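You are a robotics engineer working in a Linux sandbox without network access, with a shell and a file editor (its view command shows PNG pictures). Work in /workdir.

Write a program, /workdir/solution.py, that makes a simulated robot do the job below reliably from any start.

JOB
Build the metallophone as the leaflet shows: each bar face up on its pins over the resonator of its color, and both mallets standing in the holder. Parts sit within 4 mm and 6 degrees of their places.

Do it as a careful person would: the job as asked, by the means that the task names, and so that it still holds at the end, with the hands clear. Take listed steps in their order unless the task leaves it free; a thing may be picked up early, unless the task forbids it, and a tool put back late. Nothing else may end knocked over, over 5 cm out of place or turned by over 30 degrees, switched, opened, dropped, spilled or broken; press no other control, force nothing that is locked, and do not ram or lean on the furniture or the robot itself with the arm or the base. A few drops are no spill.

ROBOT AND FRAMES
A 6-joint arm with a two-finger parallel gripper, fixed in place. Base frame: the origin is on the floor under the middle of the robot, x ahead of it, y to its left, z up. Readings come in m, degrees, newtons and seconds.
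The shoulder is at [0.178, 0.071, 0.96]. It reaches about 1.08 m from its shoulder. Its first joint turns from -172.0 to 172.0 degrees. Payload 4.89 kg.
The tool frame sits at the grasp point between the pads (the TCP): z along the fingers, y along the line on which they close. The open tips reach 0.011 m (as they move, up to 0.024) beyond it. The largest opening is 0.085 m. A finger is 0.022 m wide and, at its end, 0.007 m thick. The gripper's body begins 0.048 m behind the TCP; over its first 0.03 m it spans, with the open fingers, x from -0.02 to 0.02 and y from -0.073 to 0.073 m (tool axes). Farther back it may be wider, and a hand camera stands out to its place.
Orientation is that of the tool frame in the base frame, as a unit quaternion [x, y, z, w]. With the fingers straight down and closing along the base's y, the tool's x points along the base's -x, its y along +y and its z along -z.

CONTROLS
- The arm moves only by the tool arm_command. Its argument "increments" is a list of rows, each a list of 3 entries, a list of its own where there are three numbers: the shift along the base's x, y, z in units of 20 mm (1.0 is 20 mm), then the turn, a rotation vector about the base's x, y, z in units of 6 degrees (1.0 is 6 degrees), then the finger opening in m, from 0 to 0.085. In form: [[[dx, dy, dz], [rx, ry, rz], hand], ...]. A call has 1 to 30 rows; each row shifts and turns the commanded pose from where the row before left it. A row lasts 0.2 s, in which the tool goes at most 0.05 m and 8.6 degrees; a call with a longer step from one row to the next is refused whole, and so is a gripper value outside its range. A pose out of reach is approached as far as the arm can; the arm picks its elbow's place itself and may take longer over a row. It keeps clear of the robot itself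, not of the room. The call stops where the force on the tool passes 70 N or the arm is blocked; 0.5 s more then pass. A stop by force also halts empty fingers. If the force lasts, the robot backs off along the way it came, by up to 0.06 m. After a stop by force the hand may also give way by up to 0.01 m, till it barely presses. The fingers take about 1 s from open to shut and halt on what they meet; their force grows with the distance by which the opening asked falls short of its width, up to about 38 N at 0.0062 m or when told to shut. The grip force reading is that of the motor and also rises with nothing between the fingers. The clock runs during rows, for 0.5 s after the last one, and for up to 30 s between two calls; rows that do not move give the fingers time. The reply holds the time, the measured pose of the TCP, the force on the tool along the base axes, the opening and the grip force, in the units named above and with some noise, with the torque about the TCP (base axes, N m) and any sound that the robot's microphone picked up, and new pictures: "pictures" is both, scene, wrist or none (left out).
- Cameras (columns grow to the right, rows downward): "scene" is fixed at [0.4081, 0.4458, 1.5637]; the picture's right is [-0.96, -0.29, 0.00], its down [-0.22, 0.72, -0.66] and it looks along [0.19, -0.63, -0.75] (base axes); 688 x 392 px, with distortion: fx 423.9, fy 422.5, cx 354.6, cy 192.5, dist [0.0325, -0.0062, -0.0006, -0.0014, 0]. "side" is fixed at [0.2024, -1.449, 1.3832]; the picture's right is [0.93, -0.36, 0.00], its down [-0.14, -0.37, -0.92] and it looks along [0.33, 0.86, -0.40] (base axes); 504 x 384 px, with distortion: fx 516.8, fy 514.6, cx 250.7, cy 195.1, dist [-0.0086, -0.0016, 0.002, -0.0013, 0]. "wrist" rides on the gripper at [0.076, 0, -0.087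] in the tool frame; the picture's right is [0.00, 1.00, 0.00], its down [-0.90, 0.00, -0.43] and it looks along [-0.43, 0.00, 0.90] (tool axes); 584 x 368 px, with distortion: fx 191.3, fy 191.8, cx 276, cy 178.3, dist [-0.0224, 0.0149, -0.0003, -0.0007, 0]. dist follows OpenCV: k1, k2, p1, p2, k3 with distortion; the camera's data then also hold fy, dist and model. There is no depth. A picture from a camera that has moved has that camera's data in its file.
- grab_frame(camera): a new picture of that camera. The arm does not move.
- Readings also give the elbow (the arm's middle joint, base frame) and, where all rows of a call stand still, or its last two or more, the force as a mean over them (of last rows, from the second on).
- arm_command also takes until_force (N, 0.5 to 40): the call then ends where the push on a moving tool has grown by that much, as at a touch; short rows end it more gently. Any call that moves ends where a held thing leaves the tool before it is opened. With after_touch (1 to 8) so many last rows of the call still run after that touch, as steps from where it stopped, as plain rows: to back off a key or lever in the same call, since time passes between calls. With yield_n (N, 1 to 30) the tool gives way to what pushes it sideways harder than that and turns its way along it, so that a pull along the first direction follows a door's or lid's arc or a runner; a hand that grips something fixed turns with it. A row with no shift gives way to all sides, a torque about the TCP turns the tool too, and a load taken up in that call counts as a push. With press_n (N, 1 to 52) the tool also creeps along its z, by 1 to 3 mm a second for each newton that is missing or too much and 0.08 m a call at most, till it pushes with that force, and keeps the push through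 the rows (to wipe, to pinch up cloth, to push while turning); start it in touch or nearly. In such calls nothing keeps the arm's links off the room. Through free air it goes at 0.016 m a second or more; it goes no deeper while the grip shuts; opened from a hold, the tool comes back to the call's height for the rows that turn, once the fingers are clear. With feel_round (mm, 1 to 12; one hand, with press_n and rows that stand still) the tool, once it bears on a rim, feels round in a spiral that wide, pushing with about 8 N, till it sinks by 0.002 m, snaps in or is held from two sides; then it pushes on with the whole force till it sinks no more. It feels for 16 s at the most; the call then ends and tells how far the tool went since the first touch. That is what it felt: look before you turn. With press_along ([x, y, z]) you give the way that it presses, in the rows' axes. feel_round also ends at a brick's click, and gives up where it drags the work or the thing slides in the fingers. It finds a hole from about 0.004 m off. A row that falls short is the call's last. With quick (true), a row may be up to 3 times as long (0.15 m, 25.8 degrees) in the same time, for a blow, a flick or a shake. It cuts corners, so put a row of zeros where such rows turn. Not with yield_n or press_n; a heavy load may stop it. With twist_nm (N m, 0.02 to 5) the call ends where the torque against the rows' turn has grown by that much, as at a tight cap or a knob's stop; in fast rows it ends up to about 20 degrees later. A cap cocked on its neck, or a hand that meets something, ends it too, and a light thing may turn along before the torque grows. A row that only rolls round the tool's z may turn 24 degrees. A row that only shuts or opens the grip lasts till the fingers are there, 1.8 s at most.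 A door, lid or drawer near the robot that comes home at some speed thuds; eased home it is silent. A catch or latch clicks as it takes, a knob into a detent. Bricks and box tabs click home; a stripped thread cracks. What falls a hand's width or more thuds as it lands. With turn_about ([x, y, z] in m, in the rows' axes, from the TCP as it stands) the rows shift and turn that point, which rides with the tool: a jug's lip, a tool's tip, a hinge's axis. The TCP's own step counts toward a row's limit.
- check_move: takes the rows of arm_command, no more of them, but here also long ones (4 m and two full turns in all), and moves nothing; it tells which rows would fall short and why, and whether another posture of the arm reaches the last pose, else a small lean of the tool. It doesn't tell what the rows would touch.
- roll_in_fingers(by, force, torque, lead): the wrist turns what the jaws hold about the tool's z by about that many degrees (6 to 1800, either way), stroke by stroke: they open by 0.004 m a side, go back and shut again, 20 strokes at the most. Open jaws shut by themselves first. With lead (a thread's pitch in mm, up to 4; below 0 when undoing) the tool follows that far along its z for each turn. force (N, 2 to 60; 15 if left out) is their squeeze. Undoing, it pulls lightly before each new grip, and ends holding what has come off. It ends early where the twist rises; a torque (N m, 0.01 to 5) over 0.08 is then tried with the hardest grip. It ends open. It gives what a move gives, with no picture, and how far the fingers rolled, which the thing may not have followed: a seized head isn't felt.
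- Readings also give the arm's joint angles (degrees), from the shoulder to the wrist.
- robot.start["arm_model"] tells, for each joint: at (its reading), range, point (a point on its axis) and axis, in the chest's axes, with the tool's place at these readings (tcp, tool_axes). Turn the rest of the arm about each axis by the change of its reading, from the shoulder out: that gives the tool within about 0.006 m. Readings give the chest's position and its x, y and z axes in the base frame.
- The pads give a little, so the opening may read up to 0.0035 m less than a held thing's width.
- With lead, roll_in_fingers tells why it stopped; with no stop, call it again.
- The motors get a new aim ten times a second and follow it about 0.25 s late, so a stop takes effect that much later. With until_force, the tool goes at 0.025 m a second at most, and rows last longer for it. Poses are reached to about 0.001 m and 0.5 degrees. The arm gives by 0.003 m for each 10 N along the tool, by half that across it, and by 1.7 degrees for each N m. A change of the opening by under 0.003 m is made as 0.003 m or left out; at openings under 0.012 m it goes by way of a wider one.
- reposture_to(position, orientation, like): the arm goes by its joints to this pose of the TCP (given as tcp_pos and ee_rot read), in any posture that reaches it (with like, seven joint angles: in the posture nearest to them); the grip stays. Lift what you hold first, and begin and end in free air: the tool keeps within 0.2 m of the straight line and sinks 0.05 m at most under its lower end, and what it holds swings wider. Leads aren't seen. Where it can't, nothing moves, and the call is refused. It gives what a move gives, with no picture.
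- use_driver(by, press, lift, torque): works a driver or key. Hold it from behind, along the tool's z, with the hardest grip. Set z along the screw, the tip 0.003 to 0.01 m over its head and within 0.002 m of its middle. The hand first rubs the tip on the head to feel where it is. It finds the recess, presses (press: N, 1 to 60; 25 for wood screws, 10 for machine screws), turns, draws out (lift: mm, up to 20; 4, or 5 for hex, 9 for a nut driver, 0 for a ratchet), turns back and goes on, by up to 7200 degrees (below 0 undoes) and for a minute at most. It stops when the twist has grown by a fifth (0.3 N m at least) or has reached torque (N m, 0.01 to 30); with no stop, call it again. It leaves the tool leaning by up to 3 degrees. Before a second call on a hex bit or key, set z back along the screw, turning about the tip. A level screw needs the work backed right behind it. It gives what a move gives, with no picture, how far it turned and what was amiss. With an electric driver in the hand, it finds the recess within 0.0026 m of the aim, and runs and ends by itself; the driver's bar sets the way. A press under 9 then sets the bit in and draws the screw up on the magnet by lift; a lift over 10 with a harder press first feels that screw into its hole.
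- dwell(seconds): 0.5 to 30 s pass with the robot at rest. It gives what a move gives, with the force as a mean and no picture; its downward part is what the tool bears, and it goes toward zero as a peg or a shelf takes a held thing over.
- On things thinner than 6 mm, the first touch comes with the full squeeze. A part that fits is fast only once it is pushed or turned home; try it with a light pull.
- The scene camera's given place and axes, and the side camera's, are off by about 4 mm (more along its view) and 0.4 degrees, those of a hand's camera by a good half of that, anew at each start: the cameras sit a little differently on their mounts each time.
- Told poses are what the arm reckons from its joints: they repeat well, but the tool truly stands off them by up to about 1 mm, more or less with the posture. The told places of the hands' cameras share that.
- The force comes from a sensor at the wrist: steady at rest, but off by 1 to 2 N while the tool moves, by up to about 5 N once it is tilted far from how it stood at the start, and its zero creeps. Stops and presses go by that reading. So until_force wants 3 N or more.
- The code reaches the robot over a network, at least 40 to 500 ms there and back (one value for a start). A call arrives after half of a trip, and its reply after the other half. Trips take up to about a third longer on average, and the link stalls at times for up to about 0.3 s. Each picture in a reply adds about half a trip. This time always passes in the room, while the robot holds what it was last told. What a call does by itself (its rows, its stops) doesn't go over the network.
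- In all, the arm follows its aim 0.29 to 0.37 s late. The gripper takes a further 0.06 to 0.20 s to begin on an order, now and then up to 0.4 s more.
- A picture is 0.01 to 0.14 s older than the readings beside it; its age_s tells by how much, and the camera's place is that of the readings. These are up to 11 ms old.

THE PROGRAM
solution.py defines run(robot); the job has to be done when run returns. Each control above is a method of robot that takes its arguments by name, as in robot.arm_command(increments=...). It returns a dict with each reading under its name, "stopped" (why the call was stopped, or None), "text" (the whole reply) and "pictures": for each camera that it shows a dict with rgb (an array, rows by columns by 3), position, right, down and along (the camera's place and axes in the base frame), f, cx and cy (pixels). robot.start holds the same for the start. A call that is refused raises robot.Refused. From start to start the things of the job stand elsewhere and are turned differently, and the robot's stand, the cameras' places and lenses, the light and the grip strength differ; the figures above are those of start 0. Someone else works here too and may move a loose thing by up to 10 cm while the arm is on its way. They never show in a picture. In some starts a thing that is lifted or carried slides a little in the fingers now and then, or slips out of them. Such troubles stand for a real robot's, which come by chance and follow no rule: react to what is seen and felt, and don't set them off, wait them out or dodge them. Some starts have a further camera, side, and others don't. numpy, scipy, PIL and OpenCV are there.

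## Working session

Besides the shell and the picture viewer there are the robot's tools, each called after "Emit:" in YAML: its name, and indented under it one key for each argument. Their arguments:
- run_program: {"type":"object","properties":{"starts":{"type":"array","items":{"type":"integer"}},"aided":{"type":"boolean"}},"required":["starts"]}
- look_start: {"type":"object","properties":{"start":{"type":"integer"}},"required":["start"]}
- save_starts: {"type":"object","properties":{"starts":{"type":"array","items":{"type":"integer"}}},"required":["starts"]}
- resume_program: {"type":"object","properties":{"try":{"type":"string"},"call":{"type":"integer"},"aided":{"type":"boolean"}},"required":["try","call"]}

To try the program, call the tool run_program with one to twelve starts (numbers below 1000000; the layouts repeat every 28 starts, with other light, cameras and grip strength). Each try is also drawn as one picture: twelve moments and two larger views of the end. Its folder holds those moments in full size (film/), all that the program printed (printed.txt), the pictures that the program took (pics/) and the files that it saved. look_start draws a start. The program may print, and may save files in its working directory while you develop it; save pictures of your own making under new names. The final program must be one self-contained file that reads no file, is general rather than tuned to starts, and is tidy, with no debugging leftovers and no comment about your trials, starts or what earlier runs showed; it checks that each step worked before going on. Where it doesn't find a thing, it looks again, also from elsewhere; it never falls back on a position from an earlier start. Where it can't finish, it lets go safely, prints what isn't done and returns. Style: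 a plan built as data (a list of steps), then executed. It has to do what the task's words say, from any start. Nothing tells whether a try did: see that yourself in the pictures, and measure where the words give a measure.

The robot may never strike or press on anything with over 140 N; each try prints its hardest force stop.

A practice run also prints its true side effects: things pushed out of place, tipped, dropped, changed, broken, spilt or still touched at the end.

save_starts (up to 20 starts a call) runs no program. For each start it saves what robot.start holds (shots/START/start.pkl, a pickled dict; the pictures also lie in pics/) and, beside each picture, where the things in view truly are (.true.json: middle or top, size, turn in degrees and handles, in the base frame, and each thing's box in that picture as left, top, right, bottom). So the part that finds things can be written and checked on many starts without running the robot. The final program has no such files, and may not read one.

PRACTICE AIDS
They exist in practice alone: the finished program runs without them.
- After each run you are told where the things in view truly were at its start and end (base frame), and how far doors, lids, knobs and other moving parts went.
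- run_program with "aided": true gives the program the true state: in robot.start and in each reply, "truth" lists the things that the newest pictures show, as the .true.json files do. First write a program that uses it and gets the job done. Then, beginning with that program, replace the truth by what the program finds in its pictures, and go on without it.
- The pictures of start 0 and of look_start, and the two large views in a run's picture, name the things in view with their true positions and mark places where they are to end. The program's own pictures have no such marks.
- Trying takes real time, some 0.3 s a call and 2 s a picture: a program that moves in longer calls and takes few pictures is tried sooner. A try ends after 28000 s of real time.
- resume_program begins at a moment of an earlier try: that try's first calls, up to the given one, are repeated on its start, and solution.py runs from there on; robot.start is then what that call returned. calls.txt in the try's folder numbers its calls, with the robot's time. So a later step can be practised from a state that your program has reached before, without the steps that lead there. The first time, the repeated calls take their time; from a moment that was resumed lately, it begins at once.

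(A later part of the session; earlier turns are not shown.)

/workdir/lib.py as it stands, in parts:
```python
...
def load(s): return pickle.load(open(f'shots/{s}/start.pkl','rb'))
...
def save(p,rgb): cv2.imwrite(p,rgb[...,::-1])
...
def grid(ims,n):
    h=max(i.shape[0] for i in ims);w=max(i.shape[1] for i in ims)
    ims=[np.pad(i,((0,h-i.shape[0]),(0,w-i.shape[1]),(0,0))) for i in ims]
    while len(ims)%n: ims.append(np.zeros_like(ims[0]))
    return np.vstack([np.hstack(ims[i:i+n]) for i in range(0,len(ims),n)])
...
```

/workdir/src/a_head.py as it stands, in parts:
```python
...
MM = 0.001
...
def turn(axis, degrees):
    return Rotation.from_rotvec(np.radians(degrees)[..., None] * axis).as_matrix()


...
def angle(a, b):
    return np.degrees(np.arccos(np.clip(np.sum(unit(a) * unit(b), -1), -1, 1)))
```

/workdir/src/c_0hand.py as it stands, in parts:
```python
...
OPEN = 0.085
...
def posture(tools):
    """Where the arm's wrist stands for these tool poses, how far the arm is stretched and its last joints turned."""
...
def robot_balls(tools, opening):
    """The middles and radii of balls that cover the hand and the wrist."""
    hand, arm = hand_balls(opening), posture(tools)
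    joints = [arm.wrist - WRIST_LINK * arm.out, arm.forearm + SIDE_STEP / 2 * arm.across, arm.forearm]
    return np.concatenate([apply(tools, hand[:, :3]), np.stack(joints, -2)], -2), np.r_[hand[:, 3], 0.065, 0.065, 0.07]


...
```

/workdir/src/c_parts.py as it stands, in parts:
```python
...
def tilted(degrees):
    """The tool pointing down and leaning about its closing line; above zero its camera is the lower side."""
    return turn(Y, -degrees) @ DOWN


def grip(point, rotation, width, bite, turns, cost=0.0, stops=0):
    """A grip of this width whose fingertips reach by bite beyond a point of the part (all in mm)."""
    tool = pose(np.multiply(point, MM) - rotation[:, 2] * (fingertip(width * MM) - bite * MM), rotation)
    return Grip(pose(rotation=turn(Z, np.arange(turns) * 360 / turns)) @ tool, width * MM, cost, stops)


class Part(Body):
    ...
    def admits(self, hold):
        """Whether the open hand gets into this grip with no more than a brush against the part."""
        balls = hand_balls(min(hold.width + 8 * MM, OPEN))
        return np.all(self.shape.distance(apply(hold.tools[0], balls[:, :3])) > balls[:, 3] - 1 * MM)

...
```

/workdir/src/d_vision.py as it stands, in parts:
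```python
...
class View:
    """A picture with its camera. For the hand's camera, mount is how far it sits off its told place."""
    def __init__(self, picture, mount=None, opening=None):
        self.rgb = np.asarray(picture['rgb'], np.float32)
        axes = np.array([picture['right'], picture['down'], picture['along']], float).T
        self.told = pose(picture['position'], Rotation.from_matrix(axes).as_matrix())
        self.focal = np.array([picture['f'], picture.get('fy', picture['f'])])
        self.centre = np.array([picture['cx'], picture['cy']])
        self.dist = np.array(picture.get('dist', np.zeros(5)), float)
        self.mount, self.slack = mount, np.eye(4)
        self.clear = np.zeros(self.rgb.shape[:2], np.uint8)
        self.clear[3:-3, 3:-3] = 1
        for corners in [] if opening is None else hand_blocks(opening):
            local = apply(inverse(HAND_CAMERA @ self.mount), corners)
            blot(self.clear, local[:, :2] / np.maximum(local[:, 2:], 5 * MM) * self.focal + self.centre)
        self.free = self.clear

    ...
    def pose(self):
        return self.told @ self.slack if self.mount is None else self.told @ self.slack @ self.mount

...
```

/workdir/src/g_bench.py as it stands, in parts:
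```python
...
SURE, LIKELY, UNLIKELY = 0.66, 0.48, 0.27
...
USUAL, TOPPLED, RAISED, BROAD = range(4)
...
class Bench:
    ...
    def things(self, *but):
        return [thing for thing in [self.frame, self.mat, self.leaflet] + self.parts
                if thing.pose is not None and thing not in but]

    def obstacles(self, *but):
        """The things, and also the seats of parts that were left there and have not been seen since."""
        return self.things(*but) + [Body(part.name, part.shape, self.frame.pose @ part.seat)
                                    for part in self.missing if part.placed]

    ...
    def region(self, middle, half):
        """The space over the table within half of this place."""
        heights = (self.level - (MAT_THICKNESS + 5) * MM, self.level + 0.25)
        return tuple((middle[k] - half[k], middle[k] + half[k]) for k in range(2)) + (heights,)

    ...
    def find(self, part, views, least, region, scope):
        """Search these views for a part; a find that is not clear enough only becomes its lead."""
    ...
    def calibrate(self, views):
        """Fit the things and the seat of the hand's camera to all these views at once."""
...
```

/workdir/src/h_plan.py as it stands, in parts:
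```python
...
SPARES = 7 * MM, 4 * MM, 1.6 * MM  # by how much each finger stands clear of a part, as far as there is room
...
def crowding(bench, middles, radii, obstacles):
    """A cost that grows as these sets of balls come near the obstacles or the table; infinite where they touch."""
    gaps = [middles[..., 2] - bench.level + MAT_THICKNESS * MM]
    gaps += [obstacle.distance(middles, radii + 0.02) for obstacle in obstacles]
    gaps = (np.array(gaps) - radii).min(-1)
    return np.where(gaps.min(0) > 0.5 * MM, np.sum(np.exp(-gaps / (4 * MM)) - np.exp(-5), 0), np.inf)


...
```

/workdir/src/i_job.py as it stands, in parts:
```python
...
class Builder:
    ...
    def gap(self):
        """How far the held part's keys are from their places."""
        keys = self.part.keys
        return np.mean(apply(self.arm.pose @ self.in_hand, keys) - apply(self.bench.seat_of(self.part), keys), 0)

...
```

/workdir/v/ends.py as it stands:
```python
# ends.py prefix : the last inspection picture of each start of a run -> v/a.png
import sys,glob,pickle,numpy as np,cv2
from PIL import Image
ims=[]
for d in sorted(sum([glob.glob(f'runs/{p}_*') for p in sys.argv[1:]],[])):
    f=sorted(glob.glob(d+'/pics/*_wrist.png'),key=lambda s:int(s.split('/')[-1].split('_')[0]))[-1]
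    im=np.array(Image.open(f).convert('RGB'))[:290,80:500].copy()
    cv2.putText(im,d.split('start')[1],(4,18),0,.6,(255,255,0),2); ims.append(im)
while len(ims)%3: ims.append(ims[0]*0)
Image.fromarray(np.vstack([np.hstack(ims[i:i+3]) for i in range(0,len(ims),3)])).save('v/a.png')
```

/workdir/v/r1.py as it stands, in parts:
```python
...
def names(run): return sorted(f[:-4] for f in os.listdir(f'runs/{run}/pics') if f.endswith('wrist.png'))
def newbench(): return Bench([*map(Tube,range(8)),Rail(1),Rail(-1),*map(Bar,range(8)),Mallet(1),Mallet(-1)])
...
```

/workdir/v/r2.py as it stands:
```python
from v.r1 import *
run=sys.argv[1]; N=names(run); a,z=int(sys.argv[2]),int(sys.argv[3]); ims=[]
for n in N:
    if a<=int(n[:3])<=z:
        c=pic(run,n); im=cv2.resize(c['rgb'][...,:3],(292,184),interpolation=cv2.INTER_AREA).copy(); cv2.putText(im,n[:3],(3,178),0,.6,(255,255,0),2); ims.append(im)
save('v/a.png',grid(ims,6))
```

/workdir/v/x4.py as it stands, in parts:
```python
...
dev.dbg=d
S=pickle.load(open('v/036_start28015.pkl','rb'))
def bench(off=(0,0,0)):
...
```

View /workdir/v/a.png

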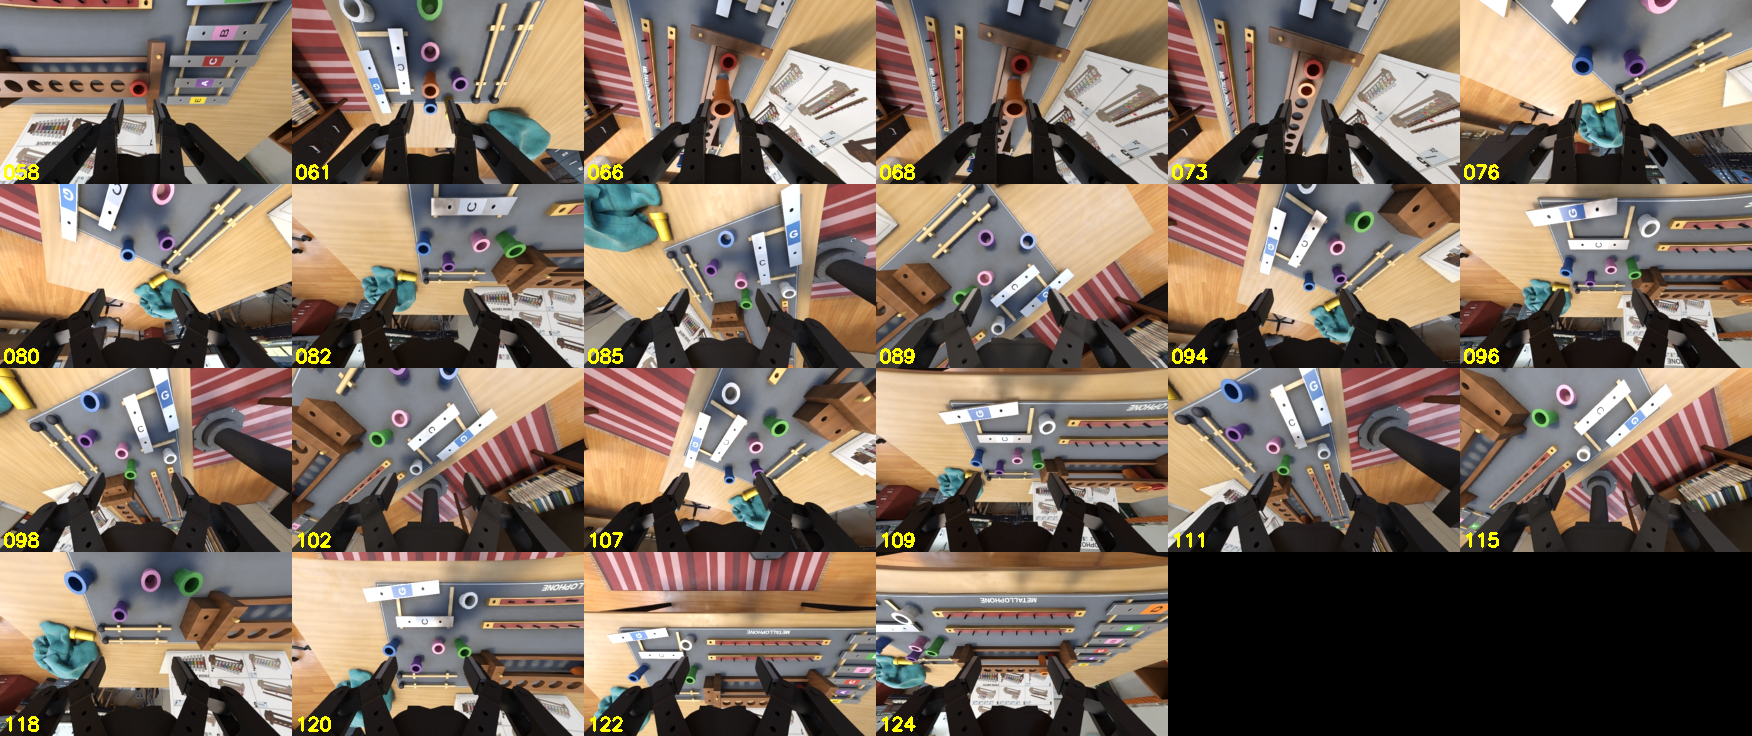

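View /workdir/v/b.png

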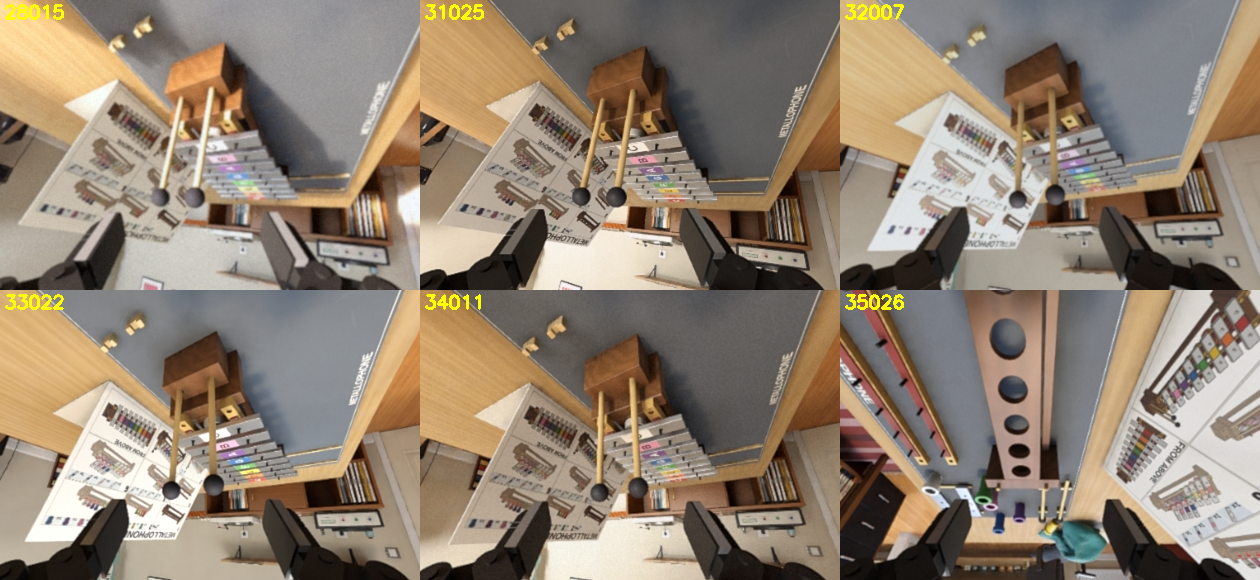

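```bash
cd /workdir && export OMP_NUM_THREADS=1 PYTHONPATH=$PYTHONPATH:/workdir; python v/r2.py 037_start35026 0 62; cat > v/y1.py <<'E'
from v.r1 import *
run='037_start35026'; S=pickle.load(open('v/036_start28015.pkl','rb')); b=newbench()
for t in [b.frame,b.mat,b.leaflet]+b.parts[-2:]: t.pose=S['poses'][t.name]
b.level=S['level']; mount=np.eye(4)
for p in b.parts[:2]: p.pose=b.frame.pose@p.seat; p.seated=True
for i,(x,y,z) in {3:(.718,-.456,.778),4:(.718,-.636,.775),5:(.778,-.576,.772),6:(.718,-.516,.769)}.items(): b.parts[i].pose=pose((x,y,2*z-.749))
V=[View(pic(run,f'{n:03d}_wrist'),mount,OPEN) for n in (80,82,85,94,96,107,109,118)]
b.calibrate(V); T=b.parts[2]
b.find(T,V,LIKELY,b.region(np.array((.86,-.7,0)),(.1,.1)),TOPPLED); print(T.pose,T.middle)
pickle.dump({t.name:t.pose for t in b.things()},open('v/y1.pkl','wb'))
rows=[]
for h in T.grips:
    tools=T.pose@h.tools; a=posture(tools); tilt=angle(tools[:,:3,2],-Z)
    for k in range(len(tools)):
        if tilt[k]<93:
            c=crowding(b,*robot_balls(tools[k],min(h.width+2*SPARES[2],OPEN)),b.obstacles(T))
            rows.append((a.span[k],tilt[k],a.roll[k],a.lean[k],h.width*1e3,h.stops,c))
rows=np.array(rows); print(len(rows)); ok=rows[np.isfinite(rows[:,-1])]; print(ok[np.argsort(ok[:,0])][:12].round(3)); print(rows[np.argsort(rows[:,0])][:5].round(3))
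E
python v/y1.py
```

```text
[[-0.7043  0.63   -0.3273  0.8578]
 [ 0.1949 -0.2717 -0.9424 -0.7331]
 [-0.6826 -0.7275  0.0686  0.7585]
 [ 0.      0.      0.      1.    ]] [ 0.868  -0.7039  0.7563]
2493
[[   0.838   33.727   63.559    3.673   25.6      1.       0.915]
 [   0.838   33.727 -116.441    3.673   25.6      1.       0.915]
 [   0.841   33.727 -116.805    3.432   25.6      1.       0.755]
 [   0.841   33.727   63.195    3.432   25.6      1.       0.755]
 [   0.843   28.428   60.969   10.853   25.6      1.       1.74 ]
 [   0.843   28.428 -119.031   10.853   25.6      1.       1.74 ]
 [   0.846   28.428 -119.415   11.041   25.6      1.       0.837]
 [   0.846   28.428   60.585   11.041   25.6      1.       0.837]
 [   0.847   31.335   61.804    1.906   32.       1.       0.784]
 [   0.847   31.335 -118.196    1.906   32.       1.       0.784]
 [   0.847   36.591 -117.026    7.893   32.       1.       0.862]
 [   0.847   36.591   62.974    7.893   32.       1.       0.862]]
[[   0.791   60.635 -108.638    9.161   25.6      1.         inf]
 [   0.791   60.635   71.362    9.161   25.6      1.         inf]
 [   0.793   60.635   71.121    9.576   25.6      1.         inf]
 [   0.793   60.635 -108.879    9.576   25.6      1.         inf]
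 [   0.796   60.635   70.882    9.987   25.6      1.         inf]]
```

View /workdir/v/a.png

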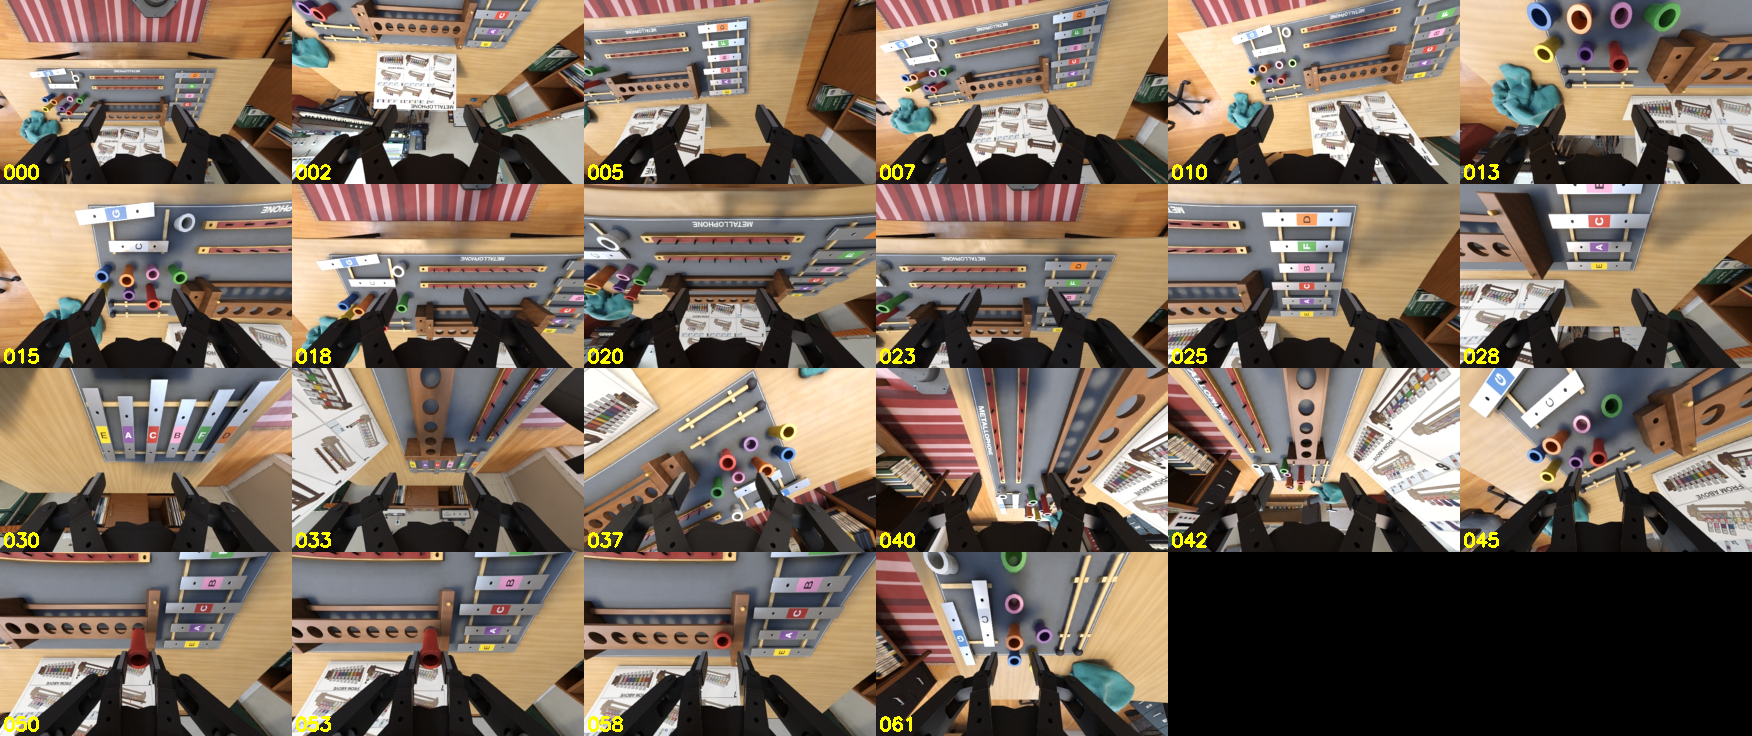

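```bash
cd /workdir && export OMP_NUM_THREADS=1; ls runs/037_start35026/film; sed -n 48,72p runs/037_start35026/calls.txt | tr '\n' ';'; python - <<'E'
import numpy as np,cv2
from PIL import Image
ims=[]
for n in (61,66,68,73,76,80):
    im=np.array(Image.open(f'runs/037_start35026/pics/{n:03d}_wrist.png').convert('RGB'))[150:340,180:380]
    im=cv2.resize(im,None,fx=2.6,fy=2.6,interpolation=cv2.INTER_CUBIC); cv2.putText(im,str(n),(4,22),0,.8,(255,255,0),2); ims.append(im)
Image.fromarray(np.vstack([np.hstack(ims[:3]),np.hstack(ims[3:])])).save('v/a.png')
E
```

```text
00_0s.png
01_40s.png
02_68s.png
03_126s.png
04_163s.png
05_208s.png
06_254s.png
07_337s.png
08_441s.png
09_578s.png
10_721s.png
11_851s.png
48 146.7 s arm_command;49 148.2 s arm_command;50 153.2 s arm_command;51 154.2 s arm_command;52 156.3 s arm_command;53 157.3 s arm_command;54 163.1 s arm_command;55 164.4 s arm_command;56 165.6 s arm_command;57 166.6 s arm_command;58 172.0 s arm_command;59 173.1 s arm_command;60 174.4 s arm_command;61 175.6 s arm_command;62 177.0 s arm_command;63 178.0 s arm_command;64 180.7 s arm_command;65 181.6 s arm_command;66 184.5 s arm_command;67 185.5 s arm_command;68 192.4 s arm_command;69 194.9 s arm_command;70 195.9 s arm_command;71 201.2 s arm_command;72 202.4 s arm_command;
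```

View /workdir/v/a.png

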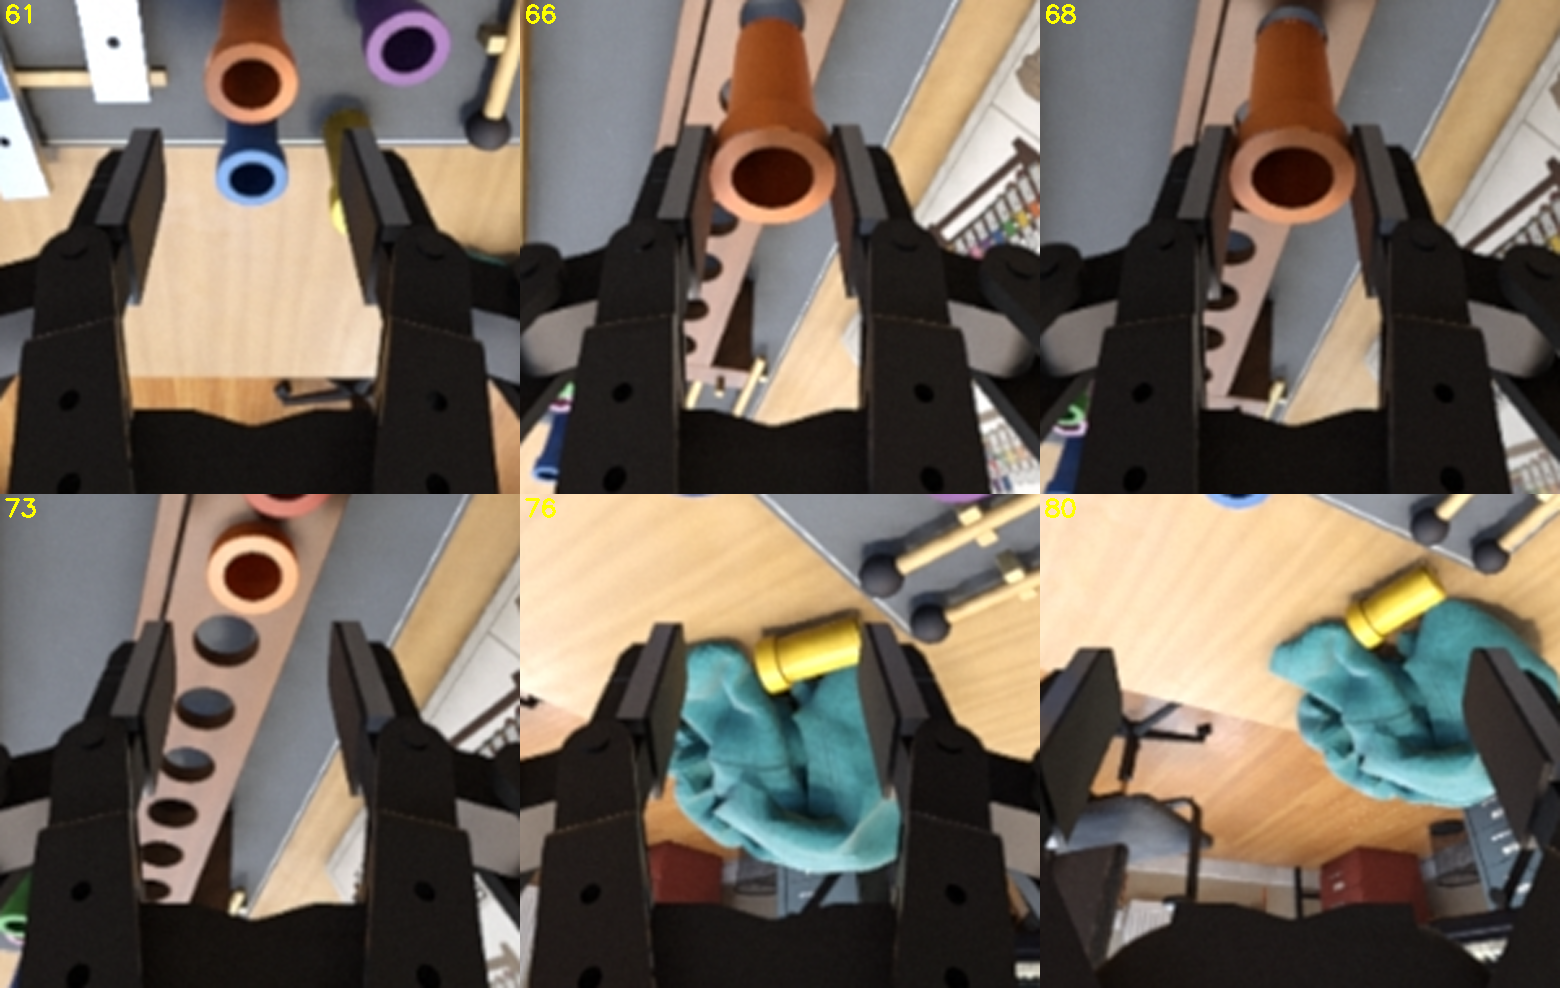

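```bash
cd /workdir && python - <<'E'
import numpy as np,cv2
from PIL import Image
ims=[]
for n in ('03_126s','04_163s','05_208s'):
    im=np.array(Image.open(f'runs/037_start35026/film/{n}.png').convert('RGB')); h,w=im.shape[:2]
    im=cv2.resize(im[int(h*.35):,int(w*.58):],(540,480),interpolation=cv2.INTER_CUBIC); cv2.putText(im,n,(4,22),0,.8,(255,255,0),2); ims.append(im)
Image.fromarray(np.hstack(ims)).save('v/a.png')
E
```

```text
(no output)
```

View /workdir/v/a.png

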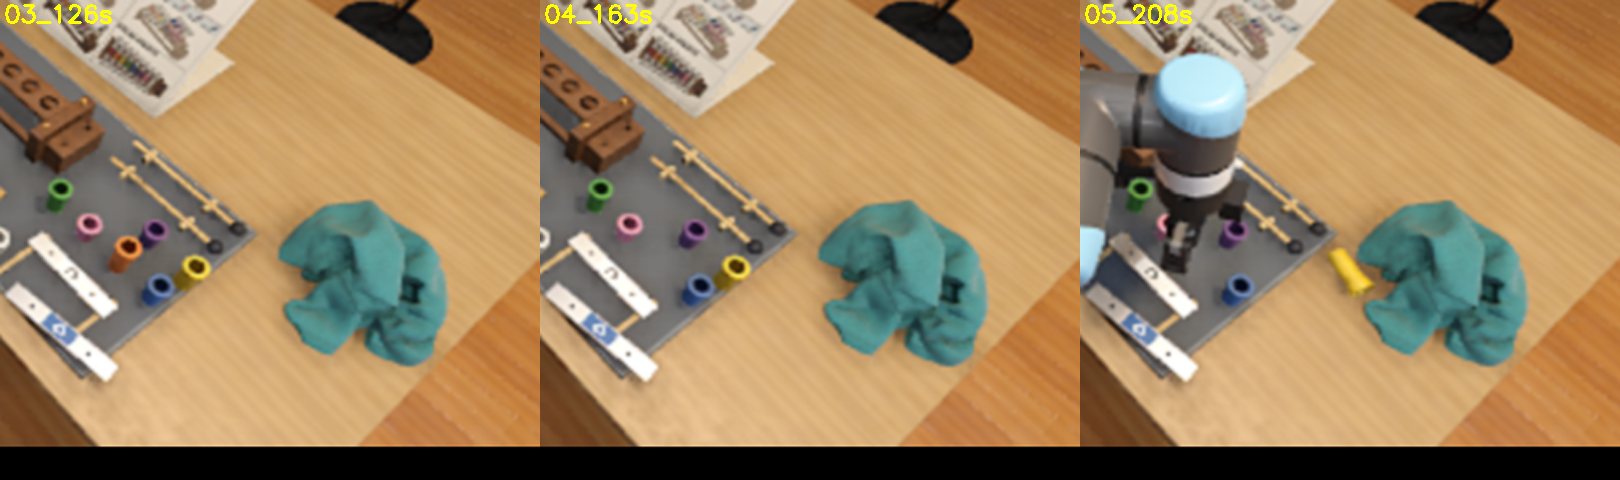

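```bash
cd /workdir && export OMP_NUM_THREADS=1 PYTHONPATH=$PYTHONPATH:/workdir; cat > v/y2.py <<'E'
from v.r1 import *
P=pickle.load(open('v/y1.pkl','rb')); b=newbench()
for t in [b.frame,b.mat,b.leaflet]+b.parts: t.pose=P.get(t.name)
b.level=b.frame.pose[2,3]; T=b.parts[2]; length=81.9/2**(4/12)-3
for p in b.parts[:2]: p.seated=True
G=[]
for yaw in (-30,-18,0,18,30):
    G+=[(('body',yaw,round(z),s*t),grip((0,0,z),turn(X,yaw)@tilted(s*t),25.6,4,24,5,1)) for z in (5-length,-40,-28) for s in(-1,1) for t in range(20,166,10)]
    G+=[(('ends',yaw,s,t),grip((0,0,-length/2),turn(Y,yaw)@turn(X,s*90)@turn(Z,90)@tilted(t)@turn(Z,0) if 0 else turn(Y,yaw)@turn(X,s*90)@tilted(t),length,4,24,5,1)) for s in(-1,1) for t in (-60,-50,-30,0,30,50,60)]
rows=[]
for tag,h in G:
    tools=T.pose@h.tools; a=posture(tools); tilt=angle(tools[:,:3,2],-Z)
    for k in np.flatnonzero((tilt<93)&(a.span<.83)):
        c=crowding(b,*robot_balls(tools[k],min(h.width+8*MM,OPEN)),b.obstacles(T))
        c0=crowding(b,*robot_balls(tools[k],min(h.width+8*MM,OPEN)),[b.mat])
        if np.isfinite(c0): rows.append((round(float(a.span[k]),3),tag,round(tilt[k]),round(float(c),2),bool(T.admits(h))))
rows.sort(key=lambda r:r[0]); print(len(rows)); print(*rows[:8],sep='\n'); print('clear:',*[r for r in rows if np.isfinite(r[3])][:8],sep='\n')
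E
python v/y2.py
```

```text
26
(0.808, ('ends', 18, 1, -50), 50, inf, True)
(0.813, ('ends', 0, 1, 50), 53, inf, True)
(0.813, ('ends', 30, 1, -50), 51, inf, True)
(0.814, ('ends', -18, -1, 60), 46, inf, True)
(0.814, ('ends', 18, 1, -60), 46, inf, True)
(0.816, ('ends', -18, -1, 30), 44, inf, True)
(0.816, ('ends', 0, 1, -50), 48, inf, True)
(0.816, ('ends', 18, 1, -30), 44, 0.76, True)
clear:
(0.816, ('ends', 18, 1, -30), 44, 0.76, True)
(0.817, ('ends', 30, 1, -30), 43, 1.08, True)
(0.822, ('ends', 18, 1, 0), 43, 1.34, True)
```

```bash
cd /workdir && cmp solution.py v/final_037.py
```

```text
(no output)
```

Emit:
run_program:
  starts: [36008,37001,38013,39006,40005,41018]

```text
start 36008: the program ran to its end; ended at 926 s after 331 calls; force stops 0; side effects: none; picture: runs/038_start36008/film.png
truly, at the start (base frame, m): pin rail middle [0.56, -0.27, 0.765], turned -90.0 degrees; pin rail middle [0.615, -0.27, 0.765], turned -90.0 degrees; low c tone bar middle [0.718, 0.06, 0.76], turned -90.0 degrees; red resonator middle [0.728, -0.566, 0.788], turned -90.0 degrees; d tone bar middle [0.55, 0.06, 0.76], turned -90.0 degrees; orange resonator middle [0.668, -0.626, 0.784], turned -90.0 degrees; e tone bar middle [0.83, 0.06, 0.76], turned -90.0 degrees; yellow resonator middle [0.728, -0.686, 0.78], turned -90.0 degrees; f tone bar middle [0.606, 0.06, 0.76], turned -90.0 degrees; green resonator middle [0.668, -0.506, 0.778], turned -90.0 degrees; g tone bar middle [0.55, -0.6, 0.76], turned -90.0 degrees; blue resonator middle [0.656, -0.685, 0.775], turned -157.0 degrees; a tone bar middle [0.763, 0.073, 0.76], turned -87.0 degrees; purple resonator middle [0.739, -0.633, 0.772], turned -125.0 degrees; b tone bar middle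 [0.662, 0.06, 0.76], turned -90.0 degrees; pink resonator middle [0.668, -0.566, 0.769], turned -90.0 degrees
truly, at the end (base frame, m): pin rail middle [0.703, -0.252, 0.841], turned -87.0 degrees; pin rail middle [0.796, -0.252, 0.841], turned -93.0 degrees; low c tone bar middle [0.749, -0.112, 0.846], turned 0.0 degrees; red resonator middle [0.75, -0.113, 0.798], turned -55.0 degrees; d tone bar middle [0.749, -0.153, 0.846], turned 0.0 degrees; orange resonator middle [0.75, -0.152, 0.802], turned -78.0 degrees; e tone bar middle [0.749, -0.192, 0.846], turned 0.0 degrees; yellow resonator middle [0.75, -0.193, 0.806], turned -168.0 degrees; f tone bar middle [0.749, -0.232, 0.846], turned 0.0 degrees; green resonator middle [0.75, -0.232, 0.808], turned -67.0 degrees; g tone bar middle [0.749, -0.271, 0.846], turned 0.0 degrees; blue resonator middle [0.751, -0.272, 0.811], turned -171.0 degrees; a tone bar middle [0.749, -0.311, 0.846], turned 0.0 degrees; purple resonator middle [0.75, -0.311, 0.814], turned -162.0 degrees; b tone bar middle [0.749, -0.352, 0.846], turned 0.0 degrees; pink resonator middle [0.751, -0.353, 0.817], turned -74.0 degrees
The metallophone is built.

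start 37001: the program ran to its end; ended at 697 s after 290 calls; force stops 0; side effects: none; picture: runs/038_start37001/film.png
truly, at the start (base frame, m): pin rail middle [0.66, -0.17, 0.765], turned -90.0 degrees; pin rail middle [0.715, -0.17, 0.765], turned -90.0 degrees; low c tone bar middle [0.818, 0.16, 0.76], turned -90.0 degrees; red resonator middle [0.828, -0.466, 0.788], turned -90.0 degrees; d tone bar middle [0.65, 0.16, 0.76], turned -90.0 degrees; orange resonator middle [0.768, -0.526, 0.784], turned -90.0 degrees; e tone bar middle [0.93, 0.16, 0.76], turned -90.0 degrees; yellow resonator middle [0.828, -0.586, 0.78], turned -90.0 degrees; f tone bar middle [0.706, 0.16, 0.76], turned -90.0 degrees; green resonator middle [0.768, -0.406, 0.778], turned -90.0 degrees; g tone bar middle [0.65, -0.5, 0.76], turned -90.0 degrees; blue resonator middle [0.768, -0.586, 0.775], turned -90.0 degrees; a tone bar middle [0.874, 0.16, 0.76], turned -90.0 degrees; purple resonator middle [0.828, -0.526, 0.772], turned -90.0 degrees; b tone bar middle [0.762, 0.16, 0.76], turned -90.0 degrees; pink resonator middle [0.768, -0.466, 0.769], turned -90.0 degrees
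truly, at the end (base frame, m): pin rail middle [0.804, -0.152, 0.841], turned -87.0 degrees; pin rail middle [0.896, -0.152, 0.841], turned -93.0 degrees; low c tone bar middle [0.85, -0.012, 0.846], turned 0.0 degrees; red resonator middle [0.85, -0.013, 0.798], turned -58.0 degrees; d tone bar middle [0.85, -0.053, 0.846], turned 0.0 degrees; orange resonator middle [0.851, -0.053, 0.802], turned -108.0 degrees; e tone bar middle [0.851, -0.091, 0.846], turned 0.0 degrees; yellow resonator middle [0.85, -0.092, 0.806], turned -146.0 degrees; f tone bar middle [0.849, -0.131, 0.846], turned 0.0 degrees; green resonator middle [0.85, -0.133, 0.808], turned -79.0 degrees; g tone bar middle [0.85, -0.171, 0.846], turned 0.0 degrees; blue resonator middle [0.85, -0.172, 0.811], turned -112.0 degrees; a tone bar middle [0.849, -0.211, 0.846], turned 0.0 degrees; purple resonator middle [0.85, -0.212, 0.814], turned -146.0 degrees; b tone bar middle [0.849, -0.251, 0.846], turned 0.0 degrees; pink resonator middle [0.85, -0.252, 0.817], turned -79.0 degrees
The metallophone is built.

start 38013: the program ran to its end; ended at 809 s after 318 calls; force stops 0; side effects: none; picture: runs/038_start38013/film.png
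truly, at the start (base frame, m): pin rail middle [0.597, -0.155, 0.748], turned 89.0 degrees; pin rail middle [0.715, -0.17, 0.765], turned -90.0 degrees; low c tone bar middle [0.818, 0.16, 0.76], turned -90.0 degrees; red resonator middle [0.828, -0.466, 0.788], turned -90.0 degrees; d tone bar middle [0.65, 0.16, 0.76], turned -90.0 degrees; orange resonator middle [0.659, -0.375, 0.784], turned -86.0 degrees; e tone bar middle [0.93, 0.16, 0.76], turned -90.0 degrees; yellow resonator middle [0.828, -0.586, 0.78], turned -90.0 degrees; f tone bar middle [0.706, 0.16, 0.76], turned -90.0 degrees; green resonator middle [0.768, -0.406, 0.778], turned -90.0 degrees; g tone bar middle [0.65, -0.5, 0.76], turned -90.0 degrees; blue resonator middle [0.777, -0.49, 0.775], turned 30.0 degrees; a tone bar middle [0.874, 0.16, 0.76], turned -90.0 degrees; purple resonator middle [0.829, -0.41, 0.772], turned 82.0 degrees; b tone bar middle [0.762, 0.16, 0.76], turned -90.0 degrees; pink resonator middle [0.669, -0.269, 0.769], turned -20.0 degrees
truly, at the end (base frame, m): pin rail middle [0.804, -0.152, 0.841], turned -87.0 degrees; pin rail middle [0.896, -0.152, 0.841], turned -94.0 degrees; low c tone bar middle [0.85, -0.013, 0.846], turned 0.0 degrees; red resonator middle [0.85, -0.012, 0.798], turned -52.0 degrees; d tone bar middle [0.85, -0.052, 0.846], turned 0.0 degrees; orange resonator middle [0.851, -0.052, 0.802], turned -67.0 degrees; e tone bar middle [0.85, -0.092, 0.846], turned 0.0 degrees; yellow resonator middle [0.85, -0.092, 0.806], turned -137.0 degrees; f tone bar middle [0.85, -0.132, 0.846], turned 0.0 degrees; green resonator middle [0.85, -0.132, 0.808], turned -80.0 degrees; g tone bar middle [0.85, -0.171, 0.846], turned 0.0 degrees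; blue resonator middle [0.851, -0.172, 0.811], turned 49.0 degrees; a tone bar middle [0.85, -0.211, 0.846], turned 0.0 degrees; purple resonator middle [0.85, -0.212, 0.814], turned 82.0 degrees; b tone bar middle [0.85, -0.252, 0.846], turned 0.0 degrees; pink resonator middle [0.85, -0.252, 0.817], turned -11.0 degrees
The metallophone is built.

start 39006: the program ran to its end; ended at 914 s after 354 calls; force stops 0; side effects: none; picture: runs/038_start39006/film.png
truly, at the start (base frame, m): pin rail middle [0.61, -0.17, 0.765], turned -90.0 degrees; pin rail middle [0.665, -0.17, 0.765], turned -90.0 degrees; low c tone bar middle [0.768, 0.16, 0.76], turned -90.0 degrees; red resonator middle [0.778, -0.466, 0.788], turned -90.0 degrees; d tone bar middle [0.6, 0.16, 0.76], turned -90.0 degrees; orange resonator middle [0.577, -0.59, 0.784], turned -15.0 degrees; e tone bar middle [0.88, 0.16, 0.76], turned -90.0 degrees; yellow resonator middle [0.766, -0.596, 0.78], turned 99.0 degrees; f tone bar middle [0.656, 0.16, 0.76], turned -90.0 degrees; green resonator middle [0.718, -0.406, 0.778], turned -90.0 degrees; g tone bar middle [0.579, -0.464, 0.758], turned -90.0 degrees; blue resonator middle [0.718, -0.586, 0.775], turned -90.0 degrees; a tone bar middle [0.824, 0.16, 0.76], turned -90.0 degrees; purple resonator middle [0.778, -0.526, 0.772], turned -90.0 degrees; b tone bar middle [0.712, 0.16, 0.76], turned -90.0 degrees; pink resonator middle [0.66, -0.394, 0.769], turned 173.0 degrees
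truly, at the end (base frame, m): pin rail middle [0.847, -0.152, 0.841], turned -93.0 degrees; pin rail middle [0.754, -0.152, 0.841], turned -87.0 degrees; low c tone bar middle [0.801, -0.012, 0.846], turned 0.0 degrees; red resonator middle [0.8, -0.013, 0.798], turned -53.0 degrees; d tone bar middle [0.801, -0.051, 0.846], turned 0.0 degrees; orange resonator middle [0.8, -0.052, 0.802], turned 24.0 degrees; e tone bar middle [0.801, -0.091, 0.846], turned 0.0 degrees; yellow resonator middle [0.8, -0.092, 0.806], turned 63.0 degrees; f tone bar middle [0.8, -0.132, 0.846], turned 0.0 degrees; green resonator middle [0.8, -0.132, 0.808], turned -79.0 degrees; g tone bar middle [0.801, -0.172, 0.846], turned 0.0 degrees; blue resonator middle [0.801, -0.172, 0.811], turned -113.0 degrees; a tone bar middle [0.801, -0.211, 0.846], turned 0.0 degrees; purple resonator middle [0.8, -0.211, 0.814], turned -128.0 degrees; b tone bar middle [0.8, -0.252, 0.846], turned 0.0 degrees; pink resonator middle [0.8, -0.252, 0.817], turned 179.0 degrees
The metallophone is built.

start 40005: the program ran to its end; ended at 794 s after 333 calls; force stops 0; side effects: none; picture: runs/038_start40005/film.png
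truly, at the start (base frame, m): pin rail middle [0.61, -0.12, 0.765], turned -90.0 degrees; pin rail middle [0.665, -0.12, 0.765], turned -90.0 degrees; low c tone bar middle [0.768, 0.21, 0.76], turned -90.0 degrees; red resonator middle [0.726, -0.481, 0.788], turned -156.0 degrees; d tone bar middle [0.6, 0.21, 0.76], turned -90.0 degrees; orange resonator middle [0.66, -0.348, 0.784], turned 12.0 degrees; e tone bar middle [0.88, 0.21, 0.76], turned -90.0 degrees; yellow resonator middle [0.778, -0.536, 0.78], turned -90.0 degrees; f tone bar middle [0.656, 0.21, 0.76], turned -90.0 degrees; green resonator middle [0.718, -0.356, 0.778], turned -90.0 degrees; g tone bar middle [0.577, -0.434, 0.758], turned -78.0 degrees; blue resonator middle [0.718, -0.536, 0.775], turned -90.0 degrees; a tone bar middle [0.824, 0.21, 0.76], turned -90.0 degrees; purple resonator middle [0.782, -0.439, 0.772], turned 20.0 degrees; b tone bar middle [0.712, 0.21, 0.76], turned -90.0 degrees; pink resonator middle [0.718, -0.416, 0.769], turned -90.0 degrees
truly, at the end (base frame, m): pin rail middle [0.846, -0.102, 0.841], turned -94.0 degrees; pin rail middle [0.754, -0.102, 0.841], turned -87.0 degrees; low c tone bar middle [0.8, 0.038, 0.846], turned 0.0 degrees; red resonator middle [0.8, 0.038, 0.798], turned -123.0 degrees; d tone bar middle [0.8, -0.002, 0.846], turned 0.0 degrees; orange resonator middle [0.8, -0.002, 0.802], turned 38.0 degrees; e tone bar middle [0.8, -0.041, 0.846], turned 0.0 degrees; yellow resonator middle [0.801, -0.042, 0.806], turned -86.0 degrees; f tone bar middle [0.8, -0.082, 0.846], turned 0.0 degrees; green resonator middle [0.8, -0.082, 0.808], turned -66.0 degrees; g tone bar middle [0.8, -0.122, 0.846], turned 0.0 degrees; blue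 resonator middle [0.8, -0.122, 0.811], turned -78.0 degrees; a tone bar middle [0.8, -0.162, 0.846], turned 0.0 degrees; purple resonator middle [0.8, -0.162, 0.814], turned 40.0 degrees; b tone bar middle [0.8, -0.201, 0.846], turned 0.0 degrees; pink resonator middle [0.799, -0.202, 0.817], turned -74.0 degrees
The metallophone is built.

start 41018: the program ran to its end; ended at 915 s after 333 calls; force stops 0; side effects: none; picture: runs/038_start41018/film.png
truly, at the start (base frame, m): pin rail middle [0.61, -0.22, 0.765], turned -90.0 degrees; pin rail middle [0.665, -0.22, 0.765], turned -90.0 degrees; low c tone bar middle [0.768, 0.11, 0.76], turned -90.0 degrees; red resonator middle [0.778, -0.516, 0.788], turned -90.0 degrees; d tone bar middle [0.6, 0.11, 0.76], turned -90.0 degrees; orange resonator middle [0.718, -0.576, 0.784], turned -90.0 degrees; e tone bar middle [0.88, 0.11, 0.76], turned -90.0 degrees; yellow resonator middle [0.768, -0.646, 0.78], turned -166.0 degrees; f tone bar middle [0.656, 0.11, 0.76], turned -90.0 degrees; green resonator middle [0.718, -0.456, 0.778], turned -90.0 degrees; g tone bar middle [0.589, -0.598, 0.759], turned -84.0 degrees; blue resonator middle [0.718, -0.636, 0.775], turned -90.0 degrees; a tone bar middle [0.824, 0.11, 0.76], turned -90.0 degrees; purple resonator middle [0.778, -0.576, 0.772], turned -90.0 degrees; b tone bar middle [0.712, 0.11, 0.76], turned -90.0 degrees; pink resonator middle [0.718, -0.516, 0.769], turned -90.0 degrees
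truly, at the end (base frame, m): pin rail middle [0.753, -0.201, 0.841], turned -87.0 degrees; pin rail middle [0.846, -0.202, 0.841], turned -93.0 degrees; low c tone bar middle [0.8, -0.062, 0.846], turned 0.0 degrees; red resonator middle [0.8, -0.062, 0.798], turned -62.0 degrees; d tone bar middle [0.799, -0.102, 0.846], turned 0.0 degrees; orange resonator middle [0.8, -0.102, 0.802], turned -80.0 degrees; e tone bar middle [0.8, -0.141, 0.846], turned -1.0 degrees; yellow resonator middle [0.8, -0.142, 0.806], turned 147.0 degrees; f tone bar middle [0.8, -0.182, 0.846], turned 0.0 degrees; green resonator middle [0.8, -0.181, 0.808], turned -79.0 degrees; g tone bar middle [0.799, -0.221, 0.846], turned 0.0 degrees; blue resonator middle [0.8, -0.222, 0.811], turned -109.0 degrees; a tone bar middle [0.799, -0.261, 0.846], turned 0.0 degrees; purple resonator middle [0.8, -0.262, 0.814], turned -125.0 degrees; b tone bar middle [0.799, -0.302, 0.846], turned 0.0 degrees; pink resonator middle [0.8, -0.301, 0.817], turned -79.0 degrees
The metallophone is built.
```

```bash
cd /workdir && export OMP_NUM_THREADS=1 PYTHONPATH=$PYTHONPATH:/workdir; python v/ends.py 038; cp v/a.png v/b.png; cat > v/z1.py <<'E'
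from v.r1 import *
runs=['037_start'+s for s in '32007 33022 34011'.split()]+['038_start'+s for s in '36008 37001 38013 39006 40005 41018'.split()]
ims=[]
for run in runs:
    N=names(run); P=[pic(run,n) for n in N]
    z=np.array([p['position'][2] for p in P])
    low=np.array([p['rgb'][215:].mean(2) for p in P]); ref=(low[1:17]<70).mean(0)>.85; gap=np.zeros_like(ref); gap[5:60,235:250]=gap[5:60,305:320]=True
    wide=np.array([(l[ref]<70).mean()>.88 for l in low])
    starts=[k for k in range(19,len(N)-4) if wide[k] and wide[k+1] and not wide[k-1]]
    print(run,len(N),[N[k][:3] for k in starts])
    for k in starts:
        for j in (k-2,k-1,k,k+1):
            im=cv2.resize(P[j]['rgb'],(234,147),interpolation=cv2.INTER_AREA).copy(); cv2.putText(im,run[9:]+' '+N[j][:3],(3,142),0,.5,(255,255,0),2); ims.append(im)
save('v/a.png',grid(ims,8))
E
python v/z1.py
```

```text
037_start32007 114 ['085', '221', '291']
037_start33022 101 []
037_start34011 104 []
038_start36008 116 ['079', '096', '205']
038_start37001 101 []
038_start38013 105 []
038_start39006 124 ['258', '296']
038_start40005 115 ['103', '199', '257']
038_start41018 112 ['070', '225']
```

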